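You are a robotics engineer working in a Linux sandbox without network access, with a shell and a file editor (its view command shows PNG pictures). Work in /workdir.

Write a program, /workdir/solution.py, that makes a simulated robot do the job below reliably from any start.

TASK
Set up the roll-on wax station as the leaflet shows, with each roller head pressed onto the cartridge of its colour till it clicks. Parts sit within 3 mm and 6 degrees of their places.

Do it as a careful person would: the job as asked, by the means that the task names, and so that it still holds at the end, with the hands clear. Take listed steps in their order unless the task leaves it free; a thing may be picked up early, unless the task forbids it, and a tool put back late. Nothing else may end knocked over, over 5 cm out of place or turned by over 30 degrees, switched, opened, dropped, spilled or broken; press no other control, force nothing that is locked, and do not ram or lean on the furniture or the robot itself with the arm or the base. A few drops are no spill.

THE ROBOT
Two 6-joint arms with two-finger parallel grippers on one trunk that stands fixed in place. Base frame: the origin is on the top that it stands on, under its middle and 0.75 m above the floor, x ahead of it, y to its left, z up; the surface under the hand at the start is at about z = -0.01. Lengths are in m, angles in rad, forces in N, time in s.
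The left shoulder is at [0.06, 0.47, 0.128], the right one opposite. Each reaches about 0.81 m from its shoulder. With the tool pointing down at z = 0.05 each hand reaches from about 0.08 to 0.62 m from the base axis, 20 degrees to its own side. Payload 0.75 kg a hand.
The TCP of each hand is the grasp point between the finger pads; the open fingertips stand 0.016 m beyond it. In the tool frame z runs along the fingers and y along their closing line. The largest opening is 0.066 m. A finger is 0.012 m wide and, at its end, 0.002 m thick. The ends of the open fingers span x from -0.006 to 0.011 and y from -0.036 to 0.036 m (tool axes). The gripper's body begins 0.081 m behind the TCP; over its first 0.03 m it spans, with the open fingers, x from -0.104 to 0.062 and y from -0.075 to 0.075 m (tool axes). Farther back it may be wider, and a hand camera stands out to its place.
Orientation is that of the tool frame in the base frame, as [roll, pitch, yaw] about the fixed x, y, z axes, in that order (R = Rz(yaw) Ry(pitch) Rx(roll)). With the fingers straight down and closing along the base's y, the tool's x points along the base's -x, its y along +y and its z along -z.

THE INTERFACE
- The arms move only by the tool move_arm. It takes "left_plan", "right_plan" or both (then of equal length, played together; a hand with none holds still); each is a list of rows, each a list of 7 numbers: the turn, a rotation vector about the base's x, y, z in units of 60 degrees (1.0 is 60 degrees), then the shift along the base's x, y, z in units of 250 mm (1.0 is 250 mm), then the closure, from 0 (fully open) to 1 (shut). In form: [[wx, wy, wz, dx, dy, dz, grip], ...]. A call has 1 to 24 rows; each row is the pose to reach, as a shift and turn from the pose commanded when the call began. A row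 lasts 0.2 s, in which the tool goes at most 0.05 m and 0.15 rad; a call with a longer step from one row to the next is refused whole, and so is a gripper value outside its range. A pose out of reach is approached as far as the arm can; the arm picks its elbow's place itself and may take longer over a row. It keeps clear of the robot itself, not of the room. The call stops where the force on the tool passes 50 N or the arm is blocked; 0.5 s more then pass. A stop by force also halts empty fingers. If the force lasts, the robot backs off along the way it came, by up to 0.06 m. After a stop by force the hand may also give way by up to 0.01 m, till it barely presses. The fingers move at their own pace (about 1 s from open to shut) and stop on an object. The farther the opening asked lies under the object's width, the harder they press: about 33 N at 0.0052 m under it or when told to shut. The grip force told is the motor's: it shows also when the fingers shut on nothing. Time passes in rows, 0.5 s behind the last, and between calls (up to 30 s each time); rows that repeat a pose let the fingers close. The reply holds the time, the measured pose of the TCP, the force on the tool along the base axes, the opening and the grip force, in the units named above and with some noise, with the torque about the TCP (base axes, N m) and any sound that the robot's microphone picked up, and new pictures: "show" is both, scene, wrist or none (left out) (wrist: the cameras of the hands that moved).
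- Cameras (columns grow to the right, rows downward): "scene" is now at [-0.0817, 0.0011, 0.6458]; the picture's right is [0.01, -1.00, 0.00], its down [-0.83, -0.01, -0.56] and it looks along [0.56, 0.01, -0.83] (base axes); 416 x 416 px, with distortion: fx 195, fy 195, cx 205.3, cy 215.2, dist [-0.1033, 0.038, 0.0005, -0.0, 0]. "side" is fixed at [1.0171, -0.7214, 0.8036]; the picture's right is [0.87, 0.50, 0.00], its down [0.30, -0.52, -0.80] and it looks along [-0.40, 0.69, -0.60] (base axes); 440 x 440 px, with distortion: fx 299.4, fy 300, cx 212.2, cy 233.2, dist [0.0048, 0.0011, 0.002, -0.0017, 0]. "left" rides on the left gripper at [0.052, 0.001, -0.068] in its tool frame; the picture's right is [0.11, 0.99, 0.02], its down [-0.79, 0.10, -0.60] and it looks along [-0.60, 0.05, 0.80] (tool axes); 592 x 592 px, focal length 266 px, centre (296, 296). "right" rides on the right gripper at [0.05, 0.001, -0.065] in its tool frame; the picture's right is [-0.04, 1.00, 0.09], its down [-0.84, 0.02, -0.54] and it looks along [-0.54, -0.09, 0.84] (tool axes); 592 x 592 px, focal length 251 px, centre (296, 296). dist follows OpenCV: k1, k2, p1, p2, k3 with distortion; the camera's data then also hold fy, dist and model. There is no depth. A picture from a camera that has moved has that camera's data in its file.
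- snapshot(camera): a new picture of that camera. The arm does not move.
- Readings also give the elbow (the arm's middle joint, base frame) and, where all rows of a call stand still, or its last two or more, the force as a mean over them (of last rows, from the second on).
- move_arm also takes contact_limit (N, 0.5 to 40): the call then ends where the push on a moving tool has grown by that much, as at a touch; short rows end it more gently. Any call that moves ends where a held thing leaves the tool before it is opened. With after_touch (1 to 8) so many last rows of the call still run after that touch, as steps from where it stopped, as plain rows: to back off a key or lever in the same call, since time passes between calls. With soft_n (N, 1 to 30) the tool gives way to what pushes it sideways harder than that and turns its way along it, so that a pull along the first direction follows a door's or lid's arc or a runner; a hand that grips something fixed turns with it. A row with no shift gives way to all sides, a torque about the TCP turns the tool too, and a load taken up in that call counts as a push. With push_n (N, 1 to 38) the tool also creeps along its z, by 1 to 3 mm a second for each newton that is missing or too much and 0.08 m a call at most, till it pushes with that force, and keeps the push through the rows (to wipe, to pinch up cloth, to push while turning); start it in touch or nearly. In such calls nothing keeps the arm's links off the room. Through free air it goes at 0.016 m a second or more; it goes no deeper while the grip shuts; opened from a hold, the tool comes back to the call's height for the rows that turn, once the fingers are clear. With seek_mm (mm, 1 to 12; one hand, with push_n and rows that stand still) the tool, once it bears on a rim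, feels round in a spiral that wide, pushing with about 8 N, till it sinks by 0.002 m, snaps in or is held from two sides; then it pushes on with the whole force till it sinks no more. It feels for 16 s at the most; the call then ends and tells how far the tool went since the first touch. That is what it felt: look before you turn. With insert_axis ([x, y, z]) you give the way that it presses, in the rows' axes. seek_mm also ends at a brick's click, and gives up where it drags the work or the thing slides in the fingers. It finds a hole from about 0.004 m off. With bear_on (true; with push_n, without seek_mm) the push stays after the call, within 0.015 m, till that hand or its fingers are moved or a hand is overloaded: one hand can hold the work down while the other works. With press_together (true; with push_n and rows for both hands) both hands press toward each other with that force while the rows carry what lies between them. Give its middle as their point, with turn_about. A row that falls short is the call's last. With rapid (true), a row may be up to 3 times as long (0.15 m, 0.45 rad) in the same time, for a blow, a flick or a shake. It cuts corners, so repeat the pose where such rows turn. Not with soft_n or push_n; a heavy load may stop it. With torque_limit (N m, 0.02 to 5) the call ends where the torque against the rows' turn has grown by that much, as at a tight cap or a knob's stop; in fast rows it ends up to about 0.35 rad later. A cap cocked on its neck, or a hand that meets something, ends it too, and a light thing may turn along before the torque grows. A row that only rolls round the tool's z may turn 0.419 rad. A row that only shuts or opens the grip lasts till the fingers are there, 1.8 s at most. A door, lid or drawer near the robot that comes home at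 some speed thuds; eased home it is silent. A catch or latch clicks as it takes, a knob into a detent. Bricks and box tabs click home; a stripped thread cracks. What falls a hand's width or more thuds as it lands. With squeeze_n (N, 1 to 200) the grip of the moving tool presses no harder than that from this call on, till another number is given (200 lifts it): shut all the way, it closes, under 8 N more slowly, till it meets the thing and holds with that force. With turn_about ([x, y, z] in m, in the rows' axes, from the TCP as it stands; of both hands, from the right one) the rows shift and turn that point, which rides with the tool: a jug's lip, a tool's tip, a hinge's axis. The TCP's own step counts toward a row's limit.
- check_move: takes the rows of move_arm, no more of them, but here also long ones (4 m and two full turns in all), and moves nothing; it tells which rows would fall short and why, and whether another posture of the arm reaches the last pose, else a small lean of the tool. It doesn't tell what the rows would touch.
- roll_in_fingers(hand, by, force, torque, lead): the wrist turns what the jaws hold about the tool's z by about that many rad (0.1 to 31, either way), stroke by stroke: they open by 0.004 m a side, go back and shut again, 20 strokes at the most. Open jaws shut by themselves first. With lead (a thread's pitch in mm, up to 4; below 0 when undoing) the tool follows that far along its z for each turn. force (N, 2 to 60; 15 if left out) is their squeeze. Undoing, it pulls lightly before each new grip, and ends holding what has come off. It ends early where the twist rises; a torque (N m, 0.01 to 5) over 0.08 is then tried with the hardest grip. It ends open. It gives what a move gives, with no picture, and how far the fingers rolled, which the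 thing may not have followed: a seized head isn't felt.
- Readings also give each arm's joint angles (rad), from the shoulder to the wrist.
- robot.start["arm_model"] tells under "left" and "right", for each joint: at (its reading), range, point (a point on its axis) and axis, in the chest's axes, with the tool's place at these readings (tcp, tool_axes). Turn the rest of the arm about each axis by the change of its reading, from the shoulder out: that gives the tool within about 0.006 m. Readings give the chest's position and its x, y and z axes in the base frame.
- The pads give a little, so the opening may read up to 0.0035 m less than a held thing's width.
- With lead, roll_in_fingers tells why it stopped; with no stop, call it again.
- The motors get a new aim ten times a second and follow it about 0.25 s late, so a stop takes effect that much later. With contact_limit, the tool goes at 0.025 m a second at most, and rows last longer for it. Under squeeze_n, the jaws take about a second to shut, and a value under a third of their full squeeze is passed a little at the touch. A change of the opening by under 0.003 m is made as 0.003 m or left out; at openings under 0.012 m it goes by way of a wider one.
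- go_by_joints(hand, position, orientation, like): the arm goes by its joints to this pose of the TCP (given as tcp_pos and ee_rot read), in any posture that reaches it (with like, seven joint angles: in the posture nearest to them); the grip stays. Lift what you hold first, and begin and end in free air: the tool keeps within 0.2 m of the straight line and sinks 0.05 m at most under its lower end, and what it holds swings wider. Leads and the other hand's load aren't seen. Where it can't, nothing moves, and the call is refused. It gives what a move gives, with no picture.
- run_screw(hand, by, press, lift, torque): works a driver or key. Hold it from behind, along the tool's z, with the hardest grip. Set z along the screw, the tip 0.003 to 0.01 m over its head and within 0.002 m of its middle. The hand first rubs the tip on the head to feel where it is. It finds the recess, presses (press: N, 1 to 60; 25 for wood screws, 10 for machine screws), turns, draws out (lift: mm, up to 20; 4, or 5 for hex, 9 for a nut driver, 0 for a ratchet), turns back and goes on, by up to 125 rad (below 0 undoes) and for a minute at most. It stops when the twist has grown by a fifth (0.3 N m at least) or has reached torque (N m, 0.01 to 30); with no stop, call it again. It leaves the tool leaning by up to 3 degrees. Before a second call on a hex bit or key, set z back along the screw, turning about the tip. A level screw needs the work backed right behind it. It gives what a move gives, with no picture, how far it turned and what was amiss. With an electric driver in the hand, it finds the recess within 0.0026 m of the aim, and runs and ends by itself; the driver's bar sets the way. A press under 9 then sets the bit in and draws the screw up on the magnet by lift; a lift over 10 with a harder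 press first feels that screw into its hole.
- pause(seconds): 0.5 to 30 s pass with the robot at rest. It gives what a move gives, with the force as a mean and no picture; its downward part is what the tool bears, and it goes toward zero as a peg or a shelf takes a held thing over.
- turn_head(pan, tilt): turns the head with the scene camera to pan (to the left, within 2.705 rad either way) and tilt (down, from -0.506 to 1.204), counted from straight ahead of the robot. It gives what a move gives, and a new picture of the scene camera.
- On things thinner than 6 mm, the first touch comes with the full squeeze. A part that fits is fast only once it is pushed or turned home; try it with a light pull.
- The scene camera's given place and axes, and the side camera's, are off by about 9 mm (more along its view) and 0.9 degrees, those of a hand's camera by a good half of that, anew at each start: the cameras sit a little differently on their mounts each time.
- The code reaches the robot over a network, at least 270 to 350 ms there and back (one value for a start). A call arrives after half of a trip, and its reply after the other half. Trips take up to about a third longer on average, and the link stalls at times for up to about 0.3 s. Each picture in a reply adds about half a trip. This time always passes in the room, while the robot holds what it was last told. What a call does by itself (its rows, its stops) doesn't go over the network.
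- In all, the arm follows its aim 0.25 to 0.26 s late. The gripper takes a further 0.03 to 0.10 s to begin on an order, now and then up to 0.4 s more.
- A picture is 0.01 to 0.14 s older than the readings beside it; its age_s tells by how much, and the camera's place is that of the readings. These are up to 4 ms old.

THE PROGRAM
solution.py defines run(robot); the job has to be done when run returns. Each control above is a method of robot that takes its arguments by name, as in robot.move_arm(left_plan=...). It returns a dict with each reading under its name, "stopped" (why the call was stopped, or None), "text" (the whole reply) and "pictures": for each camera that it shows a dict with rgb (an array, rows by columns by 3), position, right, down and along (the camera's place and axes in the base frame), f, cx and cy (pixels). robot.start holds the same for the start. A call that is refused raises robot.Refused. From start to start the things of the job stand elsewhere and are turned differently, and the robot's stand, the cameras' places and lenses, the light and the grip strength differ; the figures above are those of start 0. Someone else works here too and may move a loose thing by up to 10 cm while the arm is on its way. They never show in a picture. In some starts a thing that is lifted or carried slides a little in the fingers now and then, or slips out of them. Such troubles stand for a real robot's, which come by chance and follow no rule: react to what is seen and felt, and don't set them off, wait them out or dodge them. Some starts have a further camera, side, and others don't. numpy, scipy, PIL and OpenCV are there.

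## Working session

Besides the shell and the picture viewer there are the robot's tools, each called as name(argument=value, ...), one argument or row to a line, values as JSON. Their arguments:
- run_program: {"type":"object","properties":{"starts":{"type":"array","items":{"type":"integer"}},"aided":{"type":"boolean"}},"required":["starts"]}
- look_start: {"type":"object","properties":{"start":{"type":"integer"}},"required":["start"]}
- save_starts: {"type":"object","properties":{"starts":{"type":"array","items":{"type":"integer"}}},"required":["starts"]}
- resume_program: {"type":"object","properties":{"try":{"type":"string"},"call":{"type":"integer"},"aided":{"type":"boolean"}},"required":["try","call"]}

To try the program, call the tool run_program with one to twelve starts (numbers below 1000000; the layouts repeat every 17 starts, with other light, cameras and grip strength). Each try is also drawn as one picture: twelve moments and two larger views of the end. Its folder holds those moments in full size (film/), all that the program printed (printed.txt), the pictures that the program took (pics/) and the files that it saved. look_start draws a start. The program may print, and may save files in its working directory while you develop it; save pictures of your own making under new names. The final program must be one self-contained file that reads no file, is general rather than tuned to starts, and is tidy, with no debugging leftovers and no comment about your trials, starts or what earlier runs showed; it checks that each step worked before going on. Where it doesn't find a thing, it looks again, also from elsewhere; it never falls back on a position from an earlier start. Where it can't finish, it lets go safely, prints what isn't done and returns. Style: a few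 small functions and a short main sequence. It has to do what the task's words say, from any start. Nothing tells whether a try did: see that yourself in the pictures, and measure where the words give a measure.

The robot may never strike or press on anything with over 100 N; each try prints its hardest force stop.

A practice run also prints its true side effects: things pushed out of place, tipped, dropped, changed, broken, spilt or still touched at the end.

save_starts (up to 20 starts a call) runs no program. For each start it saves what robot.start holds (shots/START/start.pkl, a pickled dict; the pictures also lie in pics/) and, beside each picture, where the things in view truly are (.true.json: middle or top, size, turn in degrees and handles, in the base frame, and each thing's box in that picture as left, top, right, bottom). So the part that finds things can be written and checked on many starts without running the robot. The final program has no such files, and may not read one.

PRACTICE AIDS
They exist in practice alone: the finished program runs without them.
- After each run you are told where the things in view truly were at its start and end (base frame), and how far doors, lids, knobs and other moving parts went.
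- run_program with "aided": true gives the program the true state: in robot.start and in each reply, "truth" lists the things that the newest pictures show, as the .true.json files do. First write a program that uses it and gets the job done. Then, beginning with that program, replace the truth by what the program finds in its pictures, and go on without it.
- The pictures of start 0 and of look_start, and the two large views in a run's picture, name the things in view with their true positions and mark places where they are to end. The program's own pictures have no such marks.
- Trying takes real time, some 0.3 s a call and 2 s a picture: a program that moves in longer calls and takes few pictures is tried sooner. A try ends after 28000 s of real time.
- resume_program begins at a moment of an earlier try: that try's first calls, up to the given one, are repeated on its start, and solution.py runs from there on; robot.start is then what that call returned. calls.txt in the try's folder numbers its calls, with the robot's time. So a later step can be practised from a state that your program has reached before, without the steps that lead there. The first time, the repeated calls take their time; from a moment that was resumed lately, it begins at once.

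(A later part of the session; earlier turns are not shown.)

```bash
cd /workdir && ls runs | tail -5 && wc -l src/*.py && cat src/h_skills.py
```

```text
035_start52
035_start53
035_start54
035_start55
035_start56
  131 src/a_geometry.py
   83 src/b_shapes.py
  209 src/c_arm.py
  144 src/d_vision.py
   86 src/e_survey.py
  289 src/f_scene.py
  243 src/g_plan.py
  386 src/h_skills.py
  109 src/i_main.py
 1680 total


# ---------------------------------------------------------------- keeping track of the things

STEADY = (0.7, 0.7, 0.4, 0.15, 0.15, 0.7)        # mm and degrees by which a thing at rest may seem to move


def travel(scene, arm, goal):
    """Move an arm through free air, once the other one is out of the way."""
    for other in scene.arms:
        if other is not arm:
            park(scene, other)
    arm.bias, arm.droop = np.zeros(6), 0
    if is_parked(arm):
        arm.jump(arm.goal)        # a stop of the other arm resets this one's command, too
    arm.follow(plan_way(scene, arm, goal))


def is_parked(arm):
    return abs(arm.goal - station(arm, PARK)).max() < 0.05


def park(scene, arm):
    if not is_parked(arm):
        arm.follow(plan_way(scene, arm, station(arm, PARK)))


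def look(scene, arm, point, count=1, views=(), distance=0.11):
    views = list(views)
    for _ in range(count):
        travel(scene, arm, plan_look(scene, arm, point, views, distance))
        views.append(View(arm))
    return views


def nearest_arm(scene, point):
    return min(scene.arms, key=lambda arm: norm(point - SHOULDERS[arm.side]))


def best_fit(scene, part, views, trials, about):
    """The best fit from (pose, doubt) trials, with its share of outline found; the first is favoured."""
    solids, fits = scene.opaque(part), []
    for pose, doubt in trials:
        reaches = (6, 4, 3, 2, 1, 1) if fits else (3, 2, 1, 1)
        pose, found, count = fit(part.shape, pose, views, solids, reaches, doubt, about)
        fits.append((pose, (found.sum() + 2) / (count.sum() + 4) - 0.06 * bool(fits)))
    pose, share = best_first(fits)[0]
    LOG("  fit", part.name, difference(np.eye(4), inv(about) @ pose @ inv(trials[0][0]) @ about) / U, f"{fits[0][1]:.2f} {share:.2f}", count, pic=(views[-1], part, pose))  #DEV
    return pose, share


def confirm(scene, part, views):
    """Measure a standing or lying thing anew; tell whether it is still about where it was."""
    trials = [(part.pose, STEADY), (part.pose, (5, 5, 0.4, 0.15, 0.15, 5))]
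    pose, share = best_fit(scene, part, views, trials, shift(part.pose[:3, 3]))
    if share > 0.9 * ENOUGH:
        part.pose = pose
    return part.pose is pose


def move_along(scene, holder, before):
    """What is fitted goes along with what holds it."""
    for part in scene.parts:
        if part.rests_on(holder):
            part.pose = holder.pose @ inv(before) @ part.pose


def track(scene, holder, views):
    """Measure the station anew, from the dock up to this holder. Fitted parts have hardly any play."""
    if holder.holder:
        track(scene, holder.holder, views)
    before = holder.pose
    in_sight = len(outline(holder.shape, before, views, scene.opaque(holder))[0]) > 5
    if not holder.holder and in_sight and not confirm(scene, holder, views):
        scene.stale = True
        raise Trouble("the dock is not where it was seen")
    if holder.holder:
        holder.pose, found, count = fit(holder.shape, holder.home(), views, scene.opaque(holder), (2, 1, 1), STEADY)
        LOG("  track", holder.name, difference(np.eye(4), inv(holder.home()) @ holder.pose) / U, found, count, pic=(views[-1], holder, holder.pose))  #DEV
        if found.sum() < 0.35 * count.sum() - 8:
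            for part in [holder] + [part for part in scene.parts if part.rests_on(holder)]:
                part.lose(part.pose)
            raise Trouble(f"the {holder.name} is no longer in its place")
    move_along(scene, holder, before)


def review(scene, view):
    """Give up the places of loose parts that a close picture should show and does not."""
    for part in scene.standing(scene.dock):
        if not part.fitted and norm(part.pose[:3, 3] - view.eye) < 0.3:
            _, found, count = fit(part.shape, part.pose, [view], scene.opaque(part), (2, 1, 1), (1,) * 6)
            if count[0] > 40 and found[0] < 0.5 * ENOUGH * count[0]:
                LOG("REVIEW lost", part.name, found / count, count, pic=(view, part, part.pose))  #DEV
                part.lose(part.pose)


def search_table(scene):
    """Photograph the whole table again, and find the dock and all loose parts anew."""
    views, before = [], scene.dock.pose
    LOG("SEARCH TABLE")  #DEV
    for arm, numbers in itertools.product(scene.arms, SURVEY):
        with contextlib.suppress(Trouble):
            travel(scene, arm, station(arm, varied(numbers)))
            views.append(View(arm))
    scene.dock.pose, scene.stale = find_dock(views).pose, False
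    move_along(scene, scene.dock, before)
    for part in scene.standing(scene.dock):
        if not part.fitted and not confirm(scene, part, views):
            part.lose(part.pose)
    KEEP("table", scene, views)  #DEV
    scene.search(views)
    scene.search(views, scene.dock.pose[:3, 3])


def in_place(scene, arm, part):
    """Look for a part in and on its seat in the station, and tell whether it is all the way home."""
    views = look(scene, arm, apply(part.home(), Z * part.shape.size[2] / 2), 3)
    track(scene, part.holder, views)
    KEEP("place", scene, views, part)  #DEV
    home, foot = part.home(), shift(-part.shape.middle)
    perches = [shift(Z * height) for height in np.arange(0, part.depth() + 0.004, 0.005)]
    perches += [shift(Z * part.depth()) @ turn(axis * lean * DEG) @ shift(-Z * sunk)
                for axis in (X, Y) for lean in (-33, -21, -10, 10, 21, 33) for sunk in (0, 0.01)]
    trials = [(home, (1.5, 1.5, 2, 0.4, 0.4, 2))] + [(home @ foot @ T @ inv(foot), (4, 4, 5, 6, 6, 5)) for T in perches]
    pose, share = best_fit(scene, part, views, trials, home @ shift(Z * part.shape.size[2] / 2))
    LOG("IN PLACE", part.name, difference(np.eye(4), inv(home) @ pose) / U, round(share, 2))  #DEV
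    shining_through = 0.13 if part.kind == "cover" else 0
    if share < 0.9 * ENOUGH + shining_through:
        part.lose(shift(Z * part.depth()) @ home)
        return False
    part.pose = pose
    return all(apart(home, pose) < [2.7 * MM, 5 * DEG])


def search_nearby(scene):
    """Look for each part that has just gone missing round the place where it was last seen."""
    for part in sorted(scene.parts, key=lambda part: list(FITTINGS).index(part.kind)):
        seen = part.last_seen
        if part.pose is None and seen is not None:
            arm = nearest_arm(scene, seen[:3, 3])
            holders = [scene.dock] + [other for other in scene.parts if other.fitted]
            if part.holder in holders and part.off_home(seen)[0] < 0.02:
                part.fitted = in_place(scene, arm, part)
            if part.pose is None:
                views = look(scene, arm, np.r_[seen[:2, 3], 0.04], 8, distance=0.17)
                KEEP("near", scene, views)  #DEV
                scene.search(views, seen[:3, 3])
                LOG("SEARCH NEAR", part.name, seen[:3, 3], part.pose is not None and (part.pose[:3, 3], part.pose[2, :3], round(part.share * 100)))  #DEV
        part.last_seen = None


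# ---------------------------------------------------------------- handling the parts

def measure_in_hand(scene, arm):
    """Measure how the part sits in the fingers, between which it may have slid and turned."""
    def trial(pose, reaches, doubt, favour=0.0):
        pose, found, count = fit(part.close_up, pose, [view], solids, reaches, doubt, pinch)
        slip = norm(apart(pinch, pose @ inv(expected) @ pinch) / [MM, DEG])
        return pose, found[0] / (count[0] + 8) - 0.004 * min(slip, 25) + favour

    def slid(pose):
        x, z, angle = random.normal(0, [5 * MM, 9 * MM, 10 * DEG]) * random.choice([0.3, 0.7, 1.5])
        return pinch @ shift([x, 0, z]) @ turn(Y * angle) @ inv(pinch) @ pose

    part, view, solids = arm.held, View(arm), scene.opaque(arm.held)
    if part.kind == "carton":
        part.allow_for_dent(arm.read("grip_width") + 0.2 * MM)
    expected, pinch = view.tool @ arm.in_hand, view.tool @ shift(PINCH)
    INHAND(scene, arm, view)  #DEV
    fits = [trial(expected, (3, 2, 1, 1), (0.7, 0.5, 0.7, 0.5, 1, 0.4), 0.06)]
    for good in (0.88, 0.8, 0.7, 0.65, 0.6, 0.6, 0.55, 0.55):
        if best_first(fits)[0][1] < good:
            fits += [trial(slid(pose), (6, 4, 3, 2, 1, 1), (6, 0.4, 6, 0.4, 8, 0.4))
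                     for pose, _ in (best_first(fits)[:4] * 40)[:40]]
    pose, share = best_first(fits)[0]
    LOG("  hand", part.name, difference(np.eye(4), inv(pinch) @ pose @ inv(expected) @ pinch) / U, f"{fits[0][1]:.2f} {share:.2f}", len(fits), pic=(view, part, pose))  #DEV
    if share < 0.5 * ENOUGH:
        raise Trouble("it cannot be made out in the fingers")
    arm.in_hand = inv(view.tool) @ pose
    return view


def squared_up(in_hand):
    """How a part sits in the tool frame once the pads have centred it and lie flat on its faces."""
    facing = max(np.hstack([in_hand[:3, :3], -in_hand[:3, :3]]).T, key=Y.dot)
    in_hand = swung(facing, Y, PINCH) @ in_hand
    return shift(-Y * in_hand[1, 3]) @ in_hand


def grasp(scene, part, arm, grip, views):
    """Close in on a part, making sure on the way that it is still there, and shut the fingers on it."""
    arm.opening = grip.opening
    travel(scene, arm, arm.joints(part.pose @ grip.tool @ shift(-Z * BACK_OFF)))
    nearest = apply(inv(grip.tool), part.shape.corners)[:, 2].min()
    arm.line(part.pose @ grip.tool @ shift(Z * max(nearest - 0.02, -BACK_OFF)))
    view = View(arm)
    if not (confirm(scene, part, [view]) and confirm(scene, part, views + [view])):
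        part.lose(part.pose)
        raise Trouble("it is no longer where it was seen")
    tool = part.pose @ grip.tool
    arm.line(tool @ shift(Z * max(nearest - 0.02, -BACK_OFF)))
    arm.settle(0.5 * MM + (arm.opening - grip.width) / 12, tries=8)
    arm.line(tool, 0.2)
    arm.settle(1 * MM)
    LOG("at grip", difference(tool, arm.tool()) / U)  #DEV
    arm.grip(0, squeeze_n=part.fitting.squeeze)
    arm.width = float(arm.read("grip_width"))
    LOG("gripped", arm.width, round(grip.width, 4), arm.read("grasp_force"), difference(tool, arm.tool()) / U)  #DEV
    if not -4.5 * MM < arm.width - grip.width < 3 * MM or apart(tool, arm.tool())[0] > 7 * MM:
        part.lose(part.pose)
        raise Trouble(f"the fingers missed it and shut to {arm.width / MM:.0f} mm")
    arm.in_hand = squared_up(inv(arm.tool()) @ part.pose)
    arm.held, part.pose, part.pressed = part, None, False


def let_go(arm, pose):
    """Open the fingers a little and draw them back, leaving the part at this pose."""
    arm.held.pose, arm.held = pose, None
    arm.grip(arm.width + SLACK * 0.8)
    arm.line(arm.tool() @ shift(-Z * BACK_OFF), 0.3)
    arm.opening = FULLY_OPEN


def height_over(arm, pose):
    return (inv(pose) @ arm.load())[2, 3]


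def has_slipped(scene, arm):
    """Whether a tall part that seems to have sunk has rather given way in the fingers."""
    before = arm.in_hand
    if arm.held and arm.held.kind in TALL:
        measure_in_hand(scene, arm)
        if any(apart(before, arm.in_hand) > [3 * MM, 4 * DEG]):
            return True
    arm.in_hand = before
    return False


def put_down(scene, arm, spot, come_what_may=False):
    part = arm.held
    travel(scene, arm, arm.joints(shift(Z * LIFT) @ spot @ inv(arm.in_hand)))
    for height in (0.012, -0.002):
        if not come_what_may:
            measure_in_hand(scene, arm)
        arm.carry(shift(Z * height) @ spot, 0.15)
    LOG("put down", difference(spot, arm.load()) / U, arm.read("wrist_force"))  #DEV
    arm.relax()
    if apart(spot, arm.load())[0] > 8 * MM and not come_what_may:
        raise Trouble("something is in the way where it was to be put down")
    let_go(arm, rocked(part, spot))


def tap(scene, arm, mouth):
    """Lower the part lightly onto the mouth of its seat; tell how far it sank in.
    A head that meets its cartridge early shows by how much the arm hangs lower than it reads."""
    arm.carry(mouth @ shift(Z * 3 * MM), 0.2)
    LOG("  over", FOOT(arm, arm.held, mouth), JOINTS(arm))  #DEV
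    arm.settle(0.6 * MM, apply(arm.in_hand, -arm.held.shape.middle))
    LOG("  settled", FOOT(arm, arm.held, mouth), JOINTS(arm))  #DEV
    arm.carry(mouth @ shift(-Z * 6 * MM), 0.06)
    LOG("  down", FOOT(arm, arm.held, mouth), JOINTS(arm))  #DEV
    if arm.held.kind == "head":
        arm.droop = min(arm.droop + max(height_over(arm, mouth), 0), 4 * MM)
    return 0 if has_slipped(scene, arm) else -height_over(arm, mouth)


def seat(arm, part):
    """The place of the part in the hand, that way round in which it is held."""
    home = part.home()
    return home @ turn(Z * np.pi * (home[:3, 0] @ arm.load()[:3, 0] < 0))


def push_home(scene, arm, part):
    """Slide a part straight down its seat, pressing harder wherever it sticks, unless it tips or slips.
    Tell whether it came home: a head with a click, anything else by standing firm at the right height."""
    home = shift((arm.load() - seat(arm, part))[:3, 3] * [1, 1, 0]) @ seat(arm, part)
    force, step, trim, stalls, done, arm.clicked = 3, 5 * MM, np.zeros(3), 0, False, False
    height = height_over(arm, home)
    for _ in range(50):
        arm.carry(shift(trim) @ home @ shift(Z * max(height - step, min(height, 0))), 0.1, -Z * force, rows=3)
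        LOG("push", round(force), FOOT(arm, part, home), arm.read("wrist_force"), trim[:2] / MM)  #DEV
        progress = height - height_over(arm, home)
        if progress > 1.5 * MM and height - progress > 4 * MM and has_slipped(scene, arm):
            break
        drift = (arm.tool() - home @ inv(arm.in_hand))[:3, 3] * [1, 1, 0]
        trim -= 0.7 * unit(drift) * max(norm(drift) - 0.8 * MM, 0)
        stalls = stalls + 1 if progress < 0.5 * MM else 0
        done = arm.clicked if part.kind == "head" else stalls > 1 and height < min(stalls - 1, 4) * MM
        stuck = force >= part.fitting.push and stalls > 1 or norm(arm.read("wrist_force")) > 42
        tipping = norm(trim) > 7 * MM + 0.25 * (part.depth() - height)
        height -= progress
        if done or stuck or tipping or height < -6 * MM:
            break
        if progress < step / 2:
            force = min(force + (4 if norm(drift) < 2 * MM else 1.5), part.fitting.push)
        force = max(force - max(progress - step, 0) * 0.3 / MM, 3)
        step = np.clip(2 * progress, 3 * MM, 0.008 if part.kind == "cover" else 0.02)
    arm.relax()
    return done


def insert(scene, arm, target):
    """Tap the part on its seat, in a slowly widening pattern, and push it in where it sinks deepest.
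    Tell whether it was felt to come home."""
    part, depths, promising, pushes = arm.held, [], 3.5 * MM, 0
    travel(scene, arm, arm.joints(shift(Z * part.fitting.hover * MM) @ target @ inv(arm.in_hand)))
    for count in range(18):
        track(scene, part.holder, [measure_in_hand(scene, arm)])
        aside = 0.6 * MM * max(count - 3, 0) ** 0.5 * turn(Z * 2.4 * count)[:3, 0]
        mouth = seat(arm, part) @ shift(aside + Z * part.depth())
        arm.clicked = False
        depths.append(tap(scene, arm, mouth))
        LOG("TAP", part.kind, count, aside[:2] / MM, FOOT(arm, part, mouth @ shift(-aside)), arm.read("wrist_force"), "droop", round(arm.droop / MM, 1), arm.read("grip_width"), arm.read("grasp_force"))  #DEV
        if arm.clicked and part.kind == "head":
            return True
        if depths[-1] > promising:
            if push_home(scene, arm, part):
                return True
            pushes += 1
            measure_in_hand(scene, arm)
            _, height, lean = part.off_home(arm.load())
            LOG("PUSHED", height / MM, lean / DEG)  #DEV
            if lean > 6 * DEG and height > part.depth() - 0.02:
                raise Trouble("it tipped in the fingers when it was pushed")
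            if height < max(part.depth() - (3 if part.kind == "cartridge" else 10) * MM, pushes * 2.5 * MM):
                return False
            promising = depths[-1] + 4 * MM
        promising = max(promising - 2.5 * MM, max(depths[-4:]) - 0.7 * MM)
        arm.carry(mouth @ shift(Z * 8 * MM))
    raise Trouble("it does not go into its seat")


def press(scene, part):
    """Press a part that stands proud in its seat home with the fingertips."""
    arm, tool, opening = plan_press(scene, part)
    LOG("===== PRESS", part.name, arm.side, "direct", 0)  #DEV
    part.pressed = True
    travel(scene, arm, arm.joints(shift(Z * LIFT) @ part.pose @ tool))
    confirm(scene, part, [View(arm)])
    arm.grip(opening, squeeze_n=200)
    arm.in_hand = inv(tool)
    arm.carry(shift(Z * 0.012) @ part.pose)
    arm.settle(0.6 * MM)
    arm.carry(part.pose, 0.06)
    push_home(scene, arm, part)
    arm.line(shift(Z * LIFT) @ arm.tool(), 0.3)
    arm.opening = FULLY_OPEN
    part.fitted = in_place(scene, arm, part)
    if not part.fitted:
        raise Trouble("it is not seen to sit in its place after it was pressed")


def advance(scene, part, move, direct):
    """Take a part once: to its place if the move is direct, else to a handier spot on the table."""
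    ANNOUNCE(part, move, direct)  #DEV
    arm = move.arm
    views = look(scene, arm, part.pose[:3, 3])
    review(scene, views[0])
    if any(other.last_seen is not None for other in scene.parts):
        return
    grasp(scene, part, arm, move.grip, views)
    arm.carry(shift(Z * LIFT) @ arm.load())
    measure_in_hand(scene, arm)
    if not direct:
        return put_down(scene, arm, plan_put_down(scene, arm) if move.target is None else move.target)
    felt_home = insert(scene, arm, move.target)
    arm.relax()
    let_go(arm, arm.load())
    part.fitted = in_place(scene, arm, part) and (felt_home or part.kind not in PRESSED_AT)
    if not part.fitted:
        raise Trouble("it has not come home in its place")


def recover(scene, arm, last_resort):
    """After trouble: get the hand clear and empty, with what it still holds put down in a free spot."""
    part = arm.held
    arm.relax()
    if part and arm.read("grip_width") < arm.width / 2:
        part.lose(arm.load())
        part = arm.held = None
    if not part and arm.opening == 0:
        arm.grip(arm.read("grip_width") + SLACK)
    arm.line(plan_retreat(scene, arm), 0.3)
    if part:
        put_down(scene, arm, plan_put_down(scene, arm), last_resort)
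    arm.opening = FULLY_OPEN
```

```bash
cd /workdir && cat src/i_main.py && cat src/f_scene.py
```

```text
# ---------------------------------------------------------------- the job

def get_bearings(arms):
    """Calibrate the arms and find the things; return the scene and the colour of each bay."""
    for attempt in range(3):
        try:
            views = survey(arms, [varied(numbers) for numbers in SURVEY] if attempt else SURVEY)
            matches = match_features(views)
            calibrate(arms, views, matches)
            dump((arms, views, matches, None), "survey.pkl")  #DEV
            scene = Scene(arms, views, matches)
            scene.search(views)
            scene.volume = None; dump(scene, "scene.pkl"); LOG("found", [round(getattr(p, "share", 0) * 100) for p in scene.parts])  #DEV
            return scene, dict(zip(BAYS, bay_colours(scene.dock, views)))
        except FAILURES as trouble:
            print(f"Looking over the table: {trouble}.")
            LOG("TROUBLE survey", TRACE(trouble))  #DEV
    raise Trouble("the station could not be made out")


def clear_hands(scene):
    for arm in scene.arms:
        for attempt in range(4):
            try:
                recover(scene, arm, attempt > 1)
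                break
            except FAILURES as trouble:
                print(f"Freeing the {arm.side} hand: {trouble}.")
                LOG("TROUBLE recover", TRACE(trouble))  #DEV


def far_bay_first(scene, kind):
    """The bays, from the end that is away from the parts, so that no hand reaches over fitted ones."""
    side = sum(apply(inv(scene.dock.pose), part.pose[:3, 3])[0] for part in scene.standing() if part.kind == kind)
    return sorted(BAYS, key=lambda bay: bay[0] * side)


def leaflet_steps(scene, colours):
    """The leaflet's steps in their order, as (name of the part, place on the dock)."""
    return [("carton", SLOT)] + [
        (f"{colours[bay]} {kind}" if kind in ("cartridge", "head") else kind, bay)
        for kind in list(FITTINGS)[1:] for bay in far_bay_first(scene, kind)]


def fitted(scene, name, place):
    return next((part for part in scene.parts if part.fitted and part.place == place and name in part.name), None)


def choose(scene, name, place):
    """The handiest loose part for a step."""
    alike = [part for part in scene.standing() if part.name == name and not part.fitted]
    if not alike:
        scene.stale = True
        raise Trouble("it is not in sight")
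    for part in alike:
        part.holder, part.place = fitted(scene, part.fitting.holder, place) or scene.dock, place
    if len(alike) == 1:
        return alike[0]
    begun = [part for part in alike if part.off_home(part.pose)[0] < 0.02]
    return min(begun or alike, key=lambda part: min(direct_move(scene, part).cost, 15) + len(part.setbacks))


def assemble(scene, steps):
    """Work on the first step that is not done, again and again, till none is left."""
    troubles = 0
    for _ in range(6 * len(steps)):
        name, move = "table", None
        try:
            STATE(scene, steps)  #DEV
            if scene.stale:
                search_table(scene)
            search_nearby(scene)
            left = [step for step in steps if not fitted(scene, *step)]
            if not left:
                return
            name, place = left[0]
            part = choose(scene, name, place)
            if part.needs_press():
                press(scene, part)
            else:
                move, direct = plan_move(scene, part)
                advance(scene, part, move, direct)
        except FAILURES as trouble:
            print(f"The {name}: {trouble}.")
            LOG("TROUBLE", name, TRACE(trouble))  #DEV
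            if move:
                part.setbacks.append(move)
            clear_hands(scene)
            troubles += 1 if move else 3
            if troubles > 20 or any(arm.held for arm in scene.arms):
                break
    raise Trouble(f"the work on the {name} kept failing")


def run(robot):
    arms, scene = [Arm(robot, side) for side in SHOULDERS], None
    CLOCK[0] = arms  #DEV
    try:
        scene, colours = get_bearings(arms)
        assemble(scene, leaflet_steps(scene, colours))
        print("The wax station is set up.")
    except Trouble as trouble:
        left = ", ".join(part.name for part in scene.parts if not part.fitted) if scene else "all parts"
        print(f"Not finished: {trouble}. Not fitted: {left}.")
    for arm in arms if scene else ():
        with contextlib.suppress(Trouble):
            park(scene, arm)


# ---------------------------------------------------------------- finding the things

HEAD_OF = {"yellow": "wide head", "pink": "medium head", "green": "narrow head"}
ENOUGH = 0.58        # the share of its outline that proves a part to be there
BOARD, VOXEL, JOLT = 7.5 * MM, 3.75 * MM, np.repeat([3 * MM, 4 * DEG], 3)
AREA = np.array([[0.02, -0.66], [0.76, 0.66]])
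DIRECTIONS = np.float32([(turn(Z * yaw * DEG) @ turn(Y * tilt * DEG))[:3, 2] for tilt, yaws in (
    (0, [0]), (90, range(0, 180, 15)), (45, range(0, 360, 45))) for yaw in yaws])
ROBOT = [block((130, 110), -20, 700, at=(-15, 0))] + [
    block((foot, foot), z0, z1, (top, top), (60, y))
    for y in (-470, 470) for foot, z0, z1, top in ((204, -20, 12, 204), (195, 12, 50, 130), (130, 50, 150, 110))]

BEYOND_TABLE = [block((600, 1200), -200, 180, at=(x, 450)) for x in (-915, 915)] + [
    block((2400, 600), -200, 180, at=(0, 690))]


class Part:
    def __init__(self, model, scale, colour=None):
        self.kind, self.colour, self.scale = model.split()[-1], colour, scale
        self.name = f"{colour} {self.kind}" if colour else self.kind
        self.shape, self.close_up = Shape(model, scale, colour), Shape(model, scale, colour, 7)
        self.fitting = FITTINGS.get(self.kind)
        self.pose = self.last_seen = self.holder = self.place = None
        self.fitted, self.pressed, self.setbacks = False, False, []        # setbacks: the moves that failed

    def allow_for_dent(self, thickness):
        """The carton stays as thin as it has been pressed."""
        full = np.ptp(MODELS["carton"][0][0][0][:, 1]) * self.scale
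        if 0.6 * full < thickness < self.shape.size[1] - 0.4 * MM:
            scale = self.scale * np.array([1, thickness / full, 1])
            self.shape, self.close_up = Shape("carton", scale), Shape("carton", scale, None, 7)
            grips.cache_clear()
            LOG("DENT", thickness / MM, full / MM)  #DEV

    def at(self, x, y, z):
        """The pose of a point of the part's drawing."""
        return self.pose @ shift(np.array([x, y, z]) * MM * self.scale - self.shape.middle)

    def home(self):
        place = self.place if self.holder.kind == "dock" else (0, 0)
        return self.holder.at(*place, self.fitting.rest) @ shift(self.shape.middle)

    def depth(self):
        return self.fitting.depth * MM * self.scale

    def off_home(self, pose):
        """How far beside and above its place the part's foot is at this pose, and how far it leans."""
        pose = shift(self.shape.middle) @ inv(self.home()) @ pose @ shift(-self.shape.middle)
        return norm(pose[:2, 3]), pose[2, 3], np.arccos(min(pose[2, 2], 1))

    def needs_press(self):
        """Whether the part stands straight in a tight seat, so that it only has to be pressed home."""
        aside, height, lean = self.off_home(self.pose)
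        deep = height < self.depth() - 0.01
        return (self.kind in PRESSED_AT and (deep or not self.pressed) and aside < (5 if deep else 2) * MM
                and height < self.depth() + 1 * MM and lean < 7 * DEG)

    def rests_on(self, other):
        return self.fitted and (self.holder is other or self.holder.rests_on(other))

    def lose(self, pose):
        self.pose, self.last_seen, self.fitted = None, pose, False

    def solids(self):
        return [] if self.pose is None else [faces(apply(self.pose, c)) for c in self.shape.blocks]


def edge_volume(views, colour, grid):
    """For each voxel and each of the DIRECTIONS: in what share of the views an edge runs there."""
    votes, counts = np.zeros((*grid.shape[:3], len(DIRECTIONS)), np.uint16), np.full(grid.shape[:3], 2, np.uint16)
    for view in views:
        free = cv2.resize(np.float32(view.free), view.rgb.shape[1::-1])[..., None]
        image = np.dstack([view.edges(colour) * free, free])
        for layer, vote, count in zip(grid, votes, counts):
            planes = cv2.remap(image, view.pixels(layer), None, cv2.INTER_NEAREST)
            seen = (planes[..., 3] > 0.5) & (norm(layer - view.eye, axis=-1) > 0.09)
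            lit = seen & (planes[..., 0] != 0)
            normals = planes[lit, :3]
            along = norm(normals, axis=1, keepdims=True) - 3 * abs(normals @ DIRECTIONS.T)
            vote[lit] += np.uint16(255 * np.maximum(along, 0))
            count += seen
    votes //= counts[..., None]
    volume = np.uint8(votes)
    return volume - np.minimum(volume, uniform_filter(volume, (7, 7, 7, 1)))


def lattice(area, heights):
    return np.stack(np.meshgrid(*(np.arange(*ends, VOXEL) for ends in area.T), heights, indexing="ij"), -1)


def find_dock(views):
    """The purple dock, and with it the scale of the kit."""
    plane = lattice(AREA, [0.03])[:, :, 0]
    seen = np.array([view.shows(plane) for view in views])
    purple = (seen * [view.sample(plane, tinted(view.rgb, "purple")) for view in views]).sum(0) / (seen.sum(0) + 2)
    patches = np.uint8(purple > 0.5 * cv2.blur(purple, (25, 25)).max())
    outlines = cv2.findContours(patches, cv2.RETR_EXTERNAL, cv2.CHAIN_APPROX_SIMPLE)[0]
    if not outlines:
        raise Trouble("the dock is not in sight")
    a, b, c, _ = cv2.boxPoints(cv2.minAreaRect(max(outlines, key=cv2.contourArea)))[:, ::-1] * VOXEL + AREA[0]
    length = max(a - b, c - b, key=norm)
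    pose, scale = frame([*(a + c) / 2, 0.02], Z, [*length * -np.sign(length[1]), 0]), 0.96
    for step, reaches in ((0.03, (12, 12, 8, 4, 2)), (0.012, (3, 2)), (0.005, (2, 1)), (0.002, (1, 1))):
        trials = [(s, *fit(Shape("dock", s), pose, views, (), reaches)) for s in scale + step * np.arange(-2, 3)]
        scale, pose, found, count = max(trials, key=lambda t: t[2].sum() / t[3].sum())
    if found.sum() < 0.4 * count.sum():
        raise Trouble("the purple thing in sight does not look like the dock")
    dock = Part("dock", scale)
    dock.pose = pose
    return dock


def bay_colours(dock, views):
    """The colour that belongs in each bay, from the dots in front of the bays."""
    dots = np.array([[dock.at(x + dx, -44, 40)[:3, 3] for dx in (-2, 0, 2)] for x, _ in BAYS])
    votes = {colour: sum((view.shows(dots) & (tinted(view.sample(dots), colour) > 0)).sum(1) for view in views)
             for colour in HEAD_OF}
    LOG("dots", votes)  #DEV
    return max(itertools.permutations(HEAD_OF), key=lambda order: sum(votes[c][i] for i, c in enumerate(order)))


def find_leaflet(views, matches, table):
    """A wedge round the leaflet, from the printed features that rise above the table behind the dock."""
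    poses, rays = sight_lines(views, matches)
    eyes, rays = poses[..., :3, 3], unit(rays)
    normal, span = np.cross(*rays), eyes[1] - eyes[0]
    points = eyes[0] + rays[0] * (dot(np.cross(span, rays[1]), normal) / (dot(normal, normal) + 1e-12))[:, None]
    points = apply(inv(table), points[(norm(normal, axis=1) > 0.1) & (abs(dot(span, unit(normal))) < 2 * MM)])
    points = points[(abs(points - [0, 0.25, 0.18]) < [0.5, 0.13, 0.16]).all(1)]
    if len(points) < 20:
        raise Trouble("the leaflet is not in sight")
    a, b, c = random.choice(points, (3, 200))
    normals = unit(np.cross(b - a, c - a))
    near = (abs(points @ normals.T - dot(a, normals)) < 3 * MM) & (abs(normals[:, 1]) > 0.5)
    on = points[near[:, near.sum(0).argmax()]]
    skew, lean, foot = np.linalg.lstsq(np.c_[on[:, 0], on[:, 2], np.ones(len(on))], on[:, 1])[0]
    left, right = np.percentile(on[:, 0], [0.5, 99.5])
    height, middle = on[:, 2].max() + 0.02, (left + right) / 2
    width = max(right - left, 0.84 - (right - left)) / MM
    stand = table @ frame([middle, foot + skew * middle + lean * height, 0], Z, [1, skew, 0])
    return apply(stand, block((width, 2 * abs(lean) * height / MM + 10), 0, height / MM, (width, 10)))


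def resting_turns(kind):
    """The ways a part can stand or lie on a flat top, then those in which it can lean on something."""
    leans = [(0, 0), (90, 0), (0, 90), (109 if kind == "head" else 180, 0)]
    level = [turn(Z * yaw * DEG) @ turn(X * a * DEG) @ turn(Y * b * DEG)
             for a, b in leans + [(11, 0), (0, 10)] for yaw in range(0, 360 if a % 180 or b else 180, 9)]
    tipped = [turn(Z * yaw * DEG) @ turn(X * tilt * DEG) @ turn(Z * spin * DEG) for tilt in range(12, 130, 12)
              for spin in range(0, 180, 30 if tilt < 30 else 15) for yaw in range(0, 360, 12)]
    return level, tipped


def guesses(shape, turns, volume, grid, per_place, supports):
    """Poses, turned in one of these ways, at which a shape matches a volume of edge evidence; best first.
    Without supports it rests on the table or the board; with them, it is next to one at any height."""
    if supports:
        gaps = np.array([clearance(layer, supports, 0.07) for layer in grid])
        around = uniform_filter(np.float32(volume.max(3)) ** 3, round(shape.size.max() / VOXEL) + 2)
        around *= (gaps > shape.size.min() / 2 - VOXEL) & (gaps < shape.size.max() / 2 + VOXEL)
        seeds = np.argwhere(around > np.quantile(around, 0.94))
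    else:
        seeds = np.argwhere(cv2.dilate(volume[:, :, 4:].max((2, 3)), np.ones((13, 13))) > 35)
        seeds = np.vstack([np.c_[seeds, np.full(len(seeds), level)] for level in (0, 2)])
    padded = np.pad(np.ascontiguousarray(volume.T), [(0, 0)] + [(18, 18)] * 3)
    strides, found, given = np.array(padded.strides[::-1]), [], []
    surface, starts = shape.points + shape.radius * unit(shape.face_a + shape.face_b), (seeds + 18) @ strides[:3]
    for R in turns if len(seeds) else ():
        rest = R if supports else shift(-Z * apply(R, shape.corners)[:, 2].min()) @ R
        cells = np.c_[np.round(apply(rest, surface) / VOXEL), abs(apply(R, shape.along) @ DIRECTIONS.T).argmax(1)]
        in_sight = np.maximum(shape.face_a @ R[2, :3], shape.face_b @ R[2, :3]) > -0.3
        cells, best = cells[in_sight].astype(int) @ strides, np.arange(len(seeds))
        for some, keep in ((cells[::1 + len(cells) // 25], 400), (cells, 20)):
            scores = padded.take(starts[best] + some[:, None]).sum(0) / len(some) ** 0.5
            top = np.argpartition(-scores, min(keep, len(best) - 1))[:keep]
            best, scores = best[top], scores[top]
        found += [(shift(grid[tuple(seed)]) @ rest, score) for score, seed in zip(scores, seeds[best])]
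    for T, _ in best_first(found):
        near = [P for P in given if norm(T[:3, 3] - P[:3, 3]) < 0.025]
        alike = (norm(T[:3, 3] - P[:3, 3]) < 0.01 and min(T[:3, 2] @ P[:3, 2], abs(T[:3, 0] @ P[:3, 0])) > 0.93
                 for P in near)
        if len(near) < per_place and not any(alike):
            given.append(T)
            yield T


def best_first(fits):
    return sorted(fits, key=lambda pose_and_share: -pose_and_share[1])


def open_end_down(shape, pose, views, solids):
    """A cover's pose with its foot at the open end, which looks less milky than the sides next to it."""
    options = np.array([turn(Y * quarter * np.pi / 2) for quarter in range(4)])
    borders = 1.0 * (shape.face_a @ options[:, :3, 2].T < -0.9) - (shape.face_b @ options[:, :3, 2].T < -0.9)
    pairs, steps, count = apply(pose, shape.points - np.array([shape.face_b, shape.face_a]) * 6 * MM), 0, 10
    for view in views:
        ray = unit(shape.points - apply(inv(pose), view.eye))
        a, b = dot(ray, shape.face_a), dot(ray, shape.face_b)
        seen = ((a * b > 0) & (np.minimum(abs(a), abs(b)) > 0.3) & view.shows(pairs).all(0)
                & ~hidden(pairs[0], view.eye[None], solids) & (norm(view.eye - pose[:3, 3]) < 0.45))
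        milky = view.sample(pairs, cv2.blur(view.rgb, (3, 3))) @ [-0.9, 0.05, 1.05]
        steps, count = steps + np.clip(milky[0] - milky[1], -10, 10) * seen @ borders, count + seen @ abs(borders)
    return pose @ options[np.argmin(steps / count - 2 * (pose @ options)[:, 2, 2])]


class Scene:
    """What is known of the things on the table."""

    def __init__(self, arms, views, matches):
        self.arms, self.dock, self.stale = arms, find_dock(views), False
        scale = self.dock.scale
        board = self.dock.at(0, 0, 0)
        self.table = board @ shift(-Z * BOARD)
        self.tops = [apply(self.table, block((3000, 3000), -200, 0)), apply(board, block((840, 300), -50, 0) * scale)]
        self.racks = [apply(board, block(size, 0, 14, at=at) * scale)
                      for size, at in (((262, 44), (273, 70)), ((96, 40), (-349, -60)))]
        self.leaflet = find_leaflet(views, matches, self.table)
        self.fixtures = ROBOT + self.racks + [self.leaflet] + [apply(self.table, c) for c in BEYOND_TABLE]
        self.parts = ([Part(model, scale, colour) for colour, head in HEAD_OF.items() for model in ("cartridge", head)]
                      + [Part(model, scale) for model in ["warmer"] * 3 + ["carton"] + ["cover"] * 3])

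    def standing(self, but=None):
        return [part for part in [self.dock] + self.parts if part.pose is not None and part is not but]

    def blocks(self, but=None):
        return self.fixtures + [apply(part.pose, c) for part in self.standing(but) for c in part.shape.blocks]

    def obstacles(self, but):
        return np.float32([faces(c) for c in self.tops + self.blocks(but)] + [faces(self.leaflet) - [0, 0, 0, 0.008]])

    def opaque(self, but):
        held = [apply(arm.load(), c) for arm in self.arms if arm.held not in (None, but) for c in arm.held.shape.blocks]
        return ([faces(c) for c in self.racks + [self.leaflet] + held]
                + [solid for part in self.standing(but) if part.kind != "cover" for solid in part.solids()])

    def fit(self, part, pose, views, **options):
        """Fit a part in the nearest views that show it: its pose, and what share of its outline is there."""
        solids, corners = self.opaque(part), apply(pose, part.shape.corners)
        near = sorted(views, key=lambda view: norm(view.eye - pose[:3, 3]) / (0.05 + view.shows(corners).mean()))
        pose, found, count = fit(part.shape, pose, near[:10], solids, **options)
        sunken = clearance(apply(pose, part.shape.corners), [faces(top) for top in self.tops]).min() < -4 * MM
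        return pose, 0 if sunken else found.sum() / (count.sum() + 20)

    def search(self, views, near=None):
        """Look for the parts whose places are not known: all over the table, or near a point and at any height."""
        area = AREA if near is None else np.clip(near[:2] + [[-0.22], [0.22]], *AREA)
        grid = lattice(area, self.table[2, 3] + np.arange(0, 0.122 if near is None else 0.23, VOXEL))
        for colour, group in itertools.groupby([p for p in self.parts if p.pose is None], lambda p: p.colour):
            volume = edge_volume(views, colour, grid)
            lit = volume.max(3) > 10
            for _, alike in itertools.groupby(group, lambda p: p.kind):
                volume[lit] *= np.hstack([clearance(some, [faces(c) for c in self.blocks()], 5 * MM) > 4 * MM
                                          for some in np.array_split(grid[lit], 20)])[:, None]
                self.volume = volume  #DEV
                self.assign(list(alike), views, volume, grid, near is not None)

    def assign(self, parts, views, volume, grid, any_height):
        """Give parts that are all alike the best of the guessed poses that the pictures bear out."""
        first, (level, tipped) = parts[0], resting_turns(parts[0].kind)
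        supports = [faces(c) for c in self.racks] + [s for p in self.standing() if p.kind != "head" for s in p.solids()]
        for turns, next_to in [(level, None), (tipped, None)] + [(level + tipped, supports)] * any_height:
            poses, fits = guesses(first.shape, turns, volume, grid, 40 if first.colour else 4, next_to), []
            for count in (30, 30, 60):
                fits += [self.identify(first, T, views) for T in itertools.islice(poses, count)]
                for best in (8, 4, 2) if first.colour else ():
                    fits += [self.identify(first, moved(T, random.normal(0, JOLT)), views)
                             for T, _ in best_first(fits)[:best] * 3]
                for pose, share in best_first(fits):
                    if share > ENOUGH and self.has_room(first, pose):
                        parts[0].share, parts[0].tries = share, len(fits)  #DEV
                        parts[0].pose, parts = pose, parts[1:]
                        if not parts:
                            return

    def has_room(self, part, pose):
        """Whether nothing else is where the part's middle would be; a cover may be round a head."""
        others = [other for other in self.standing() if {part.kind, other.kind} != {"cover", "head"}]
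        solids = [faces(c) for c in self.fixtures] + [s for p in others for s in p.solids()]
        return clearance(pose[:3, 3], solids) > 6 * MM

    def identify(self, part, guess, views):
        pose, share = self.fit(part, guess, views)
        if part.kind == "cover" and share > 0.3:
            pose = open_end_down(part.shape, pose, views, self.opaque(part))
        if part.kind == "carton" and pose[2, 2] < 0:
            pose = pose @ turn(X * np.pi)
        return self.fit(part, pose, views) if share > 0.3 else (pose, share)
```

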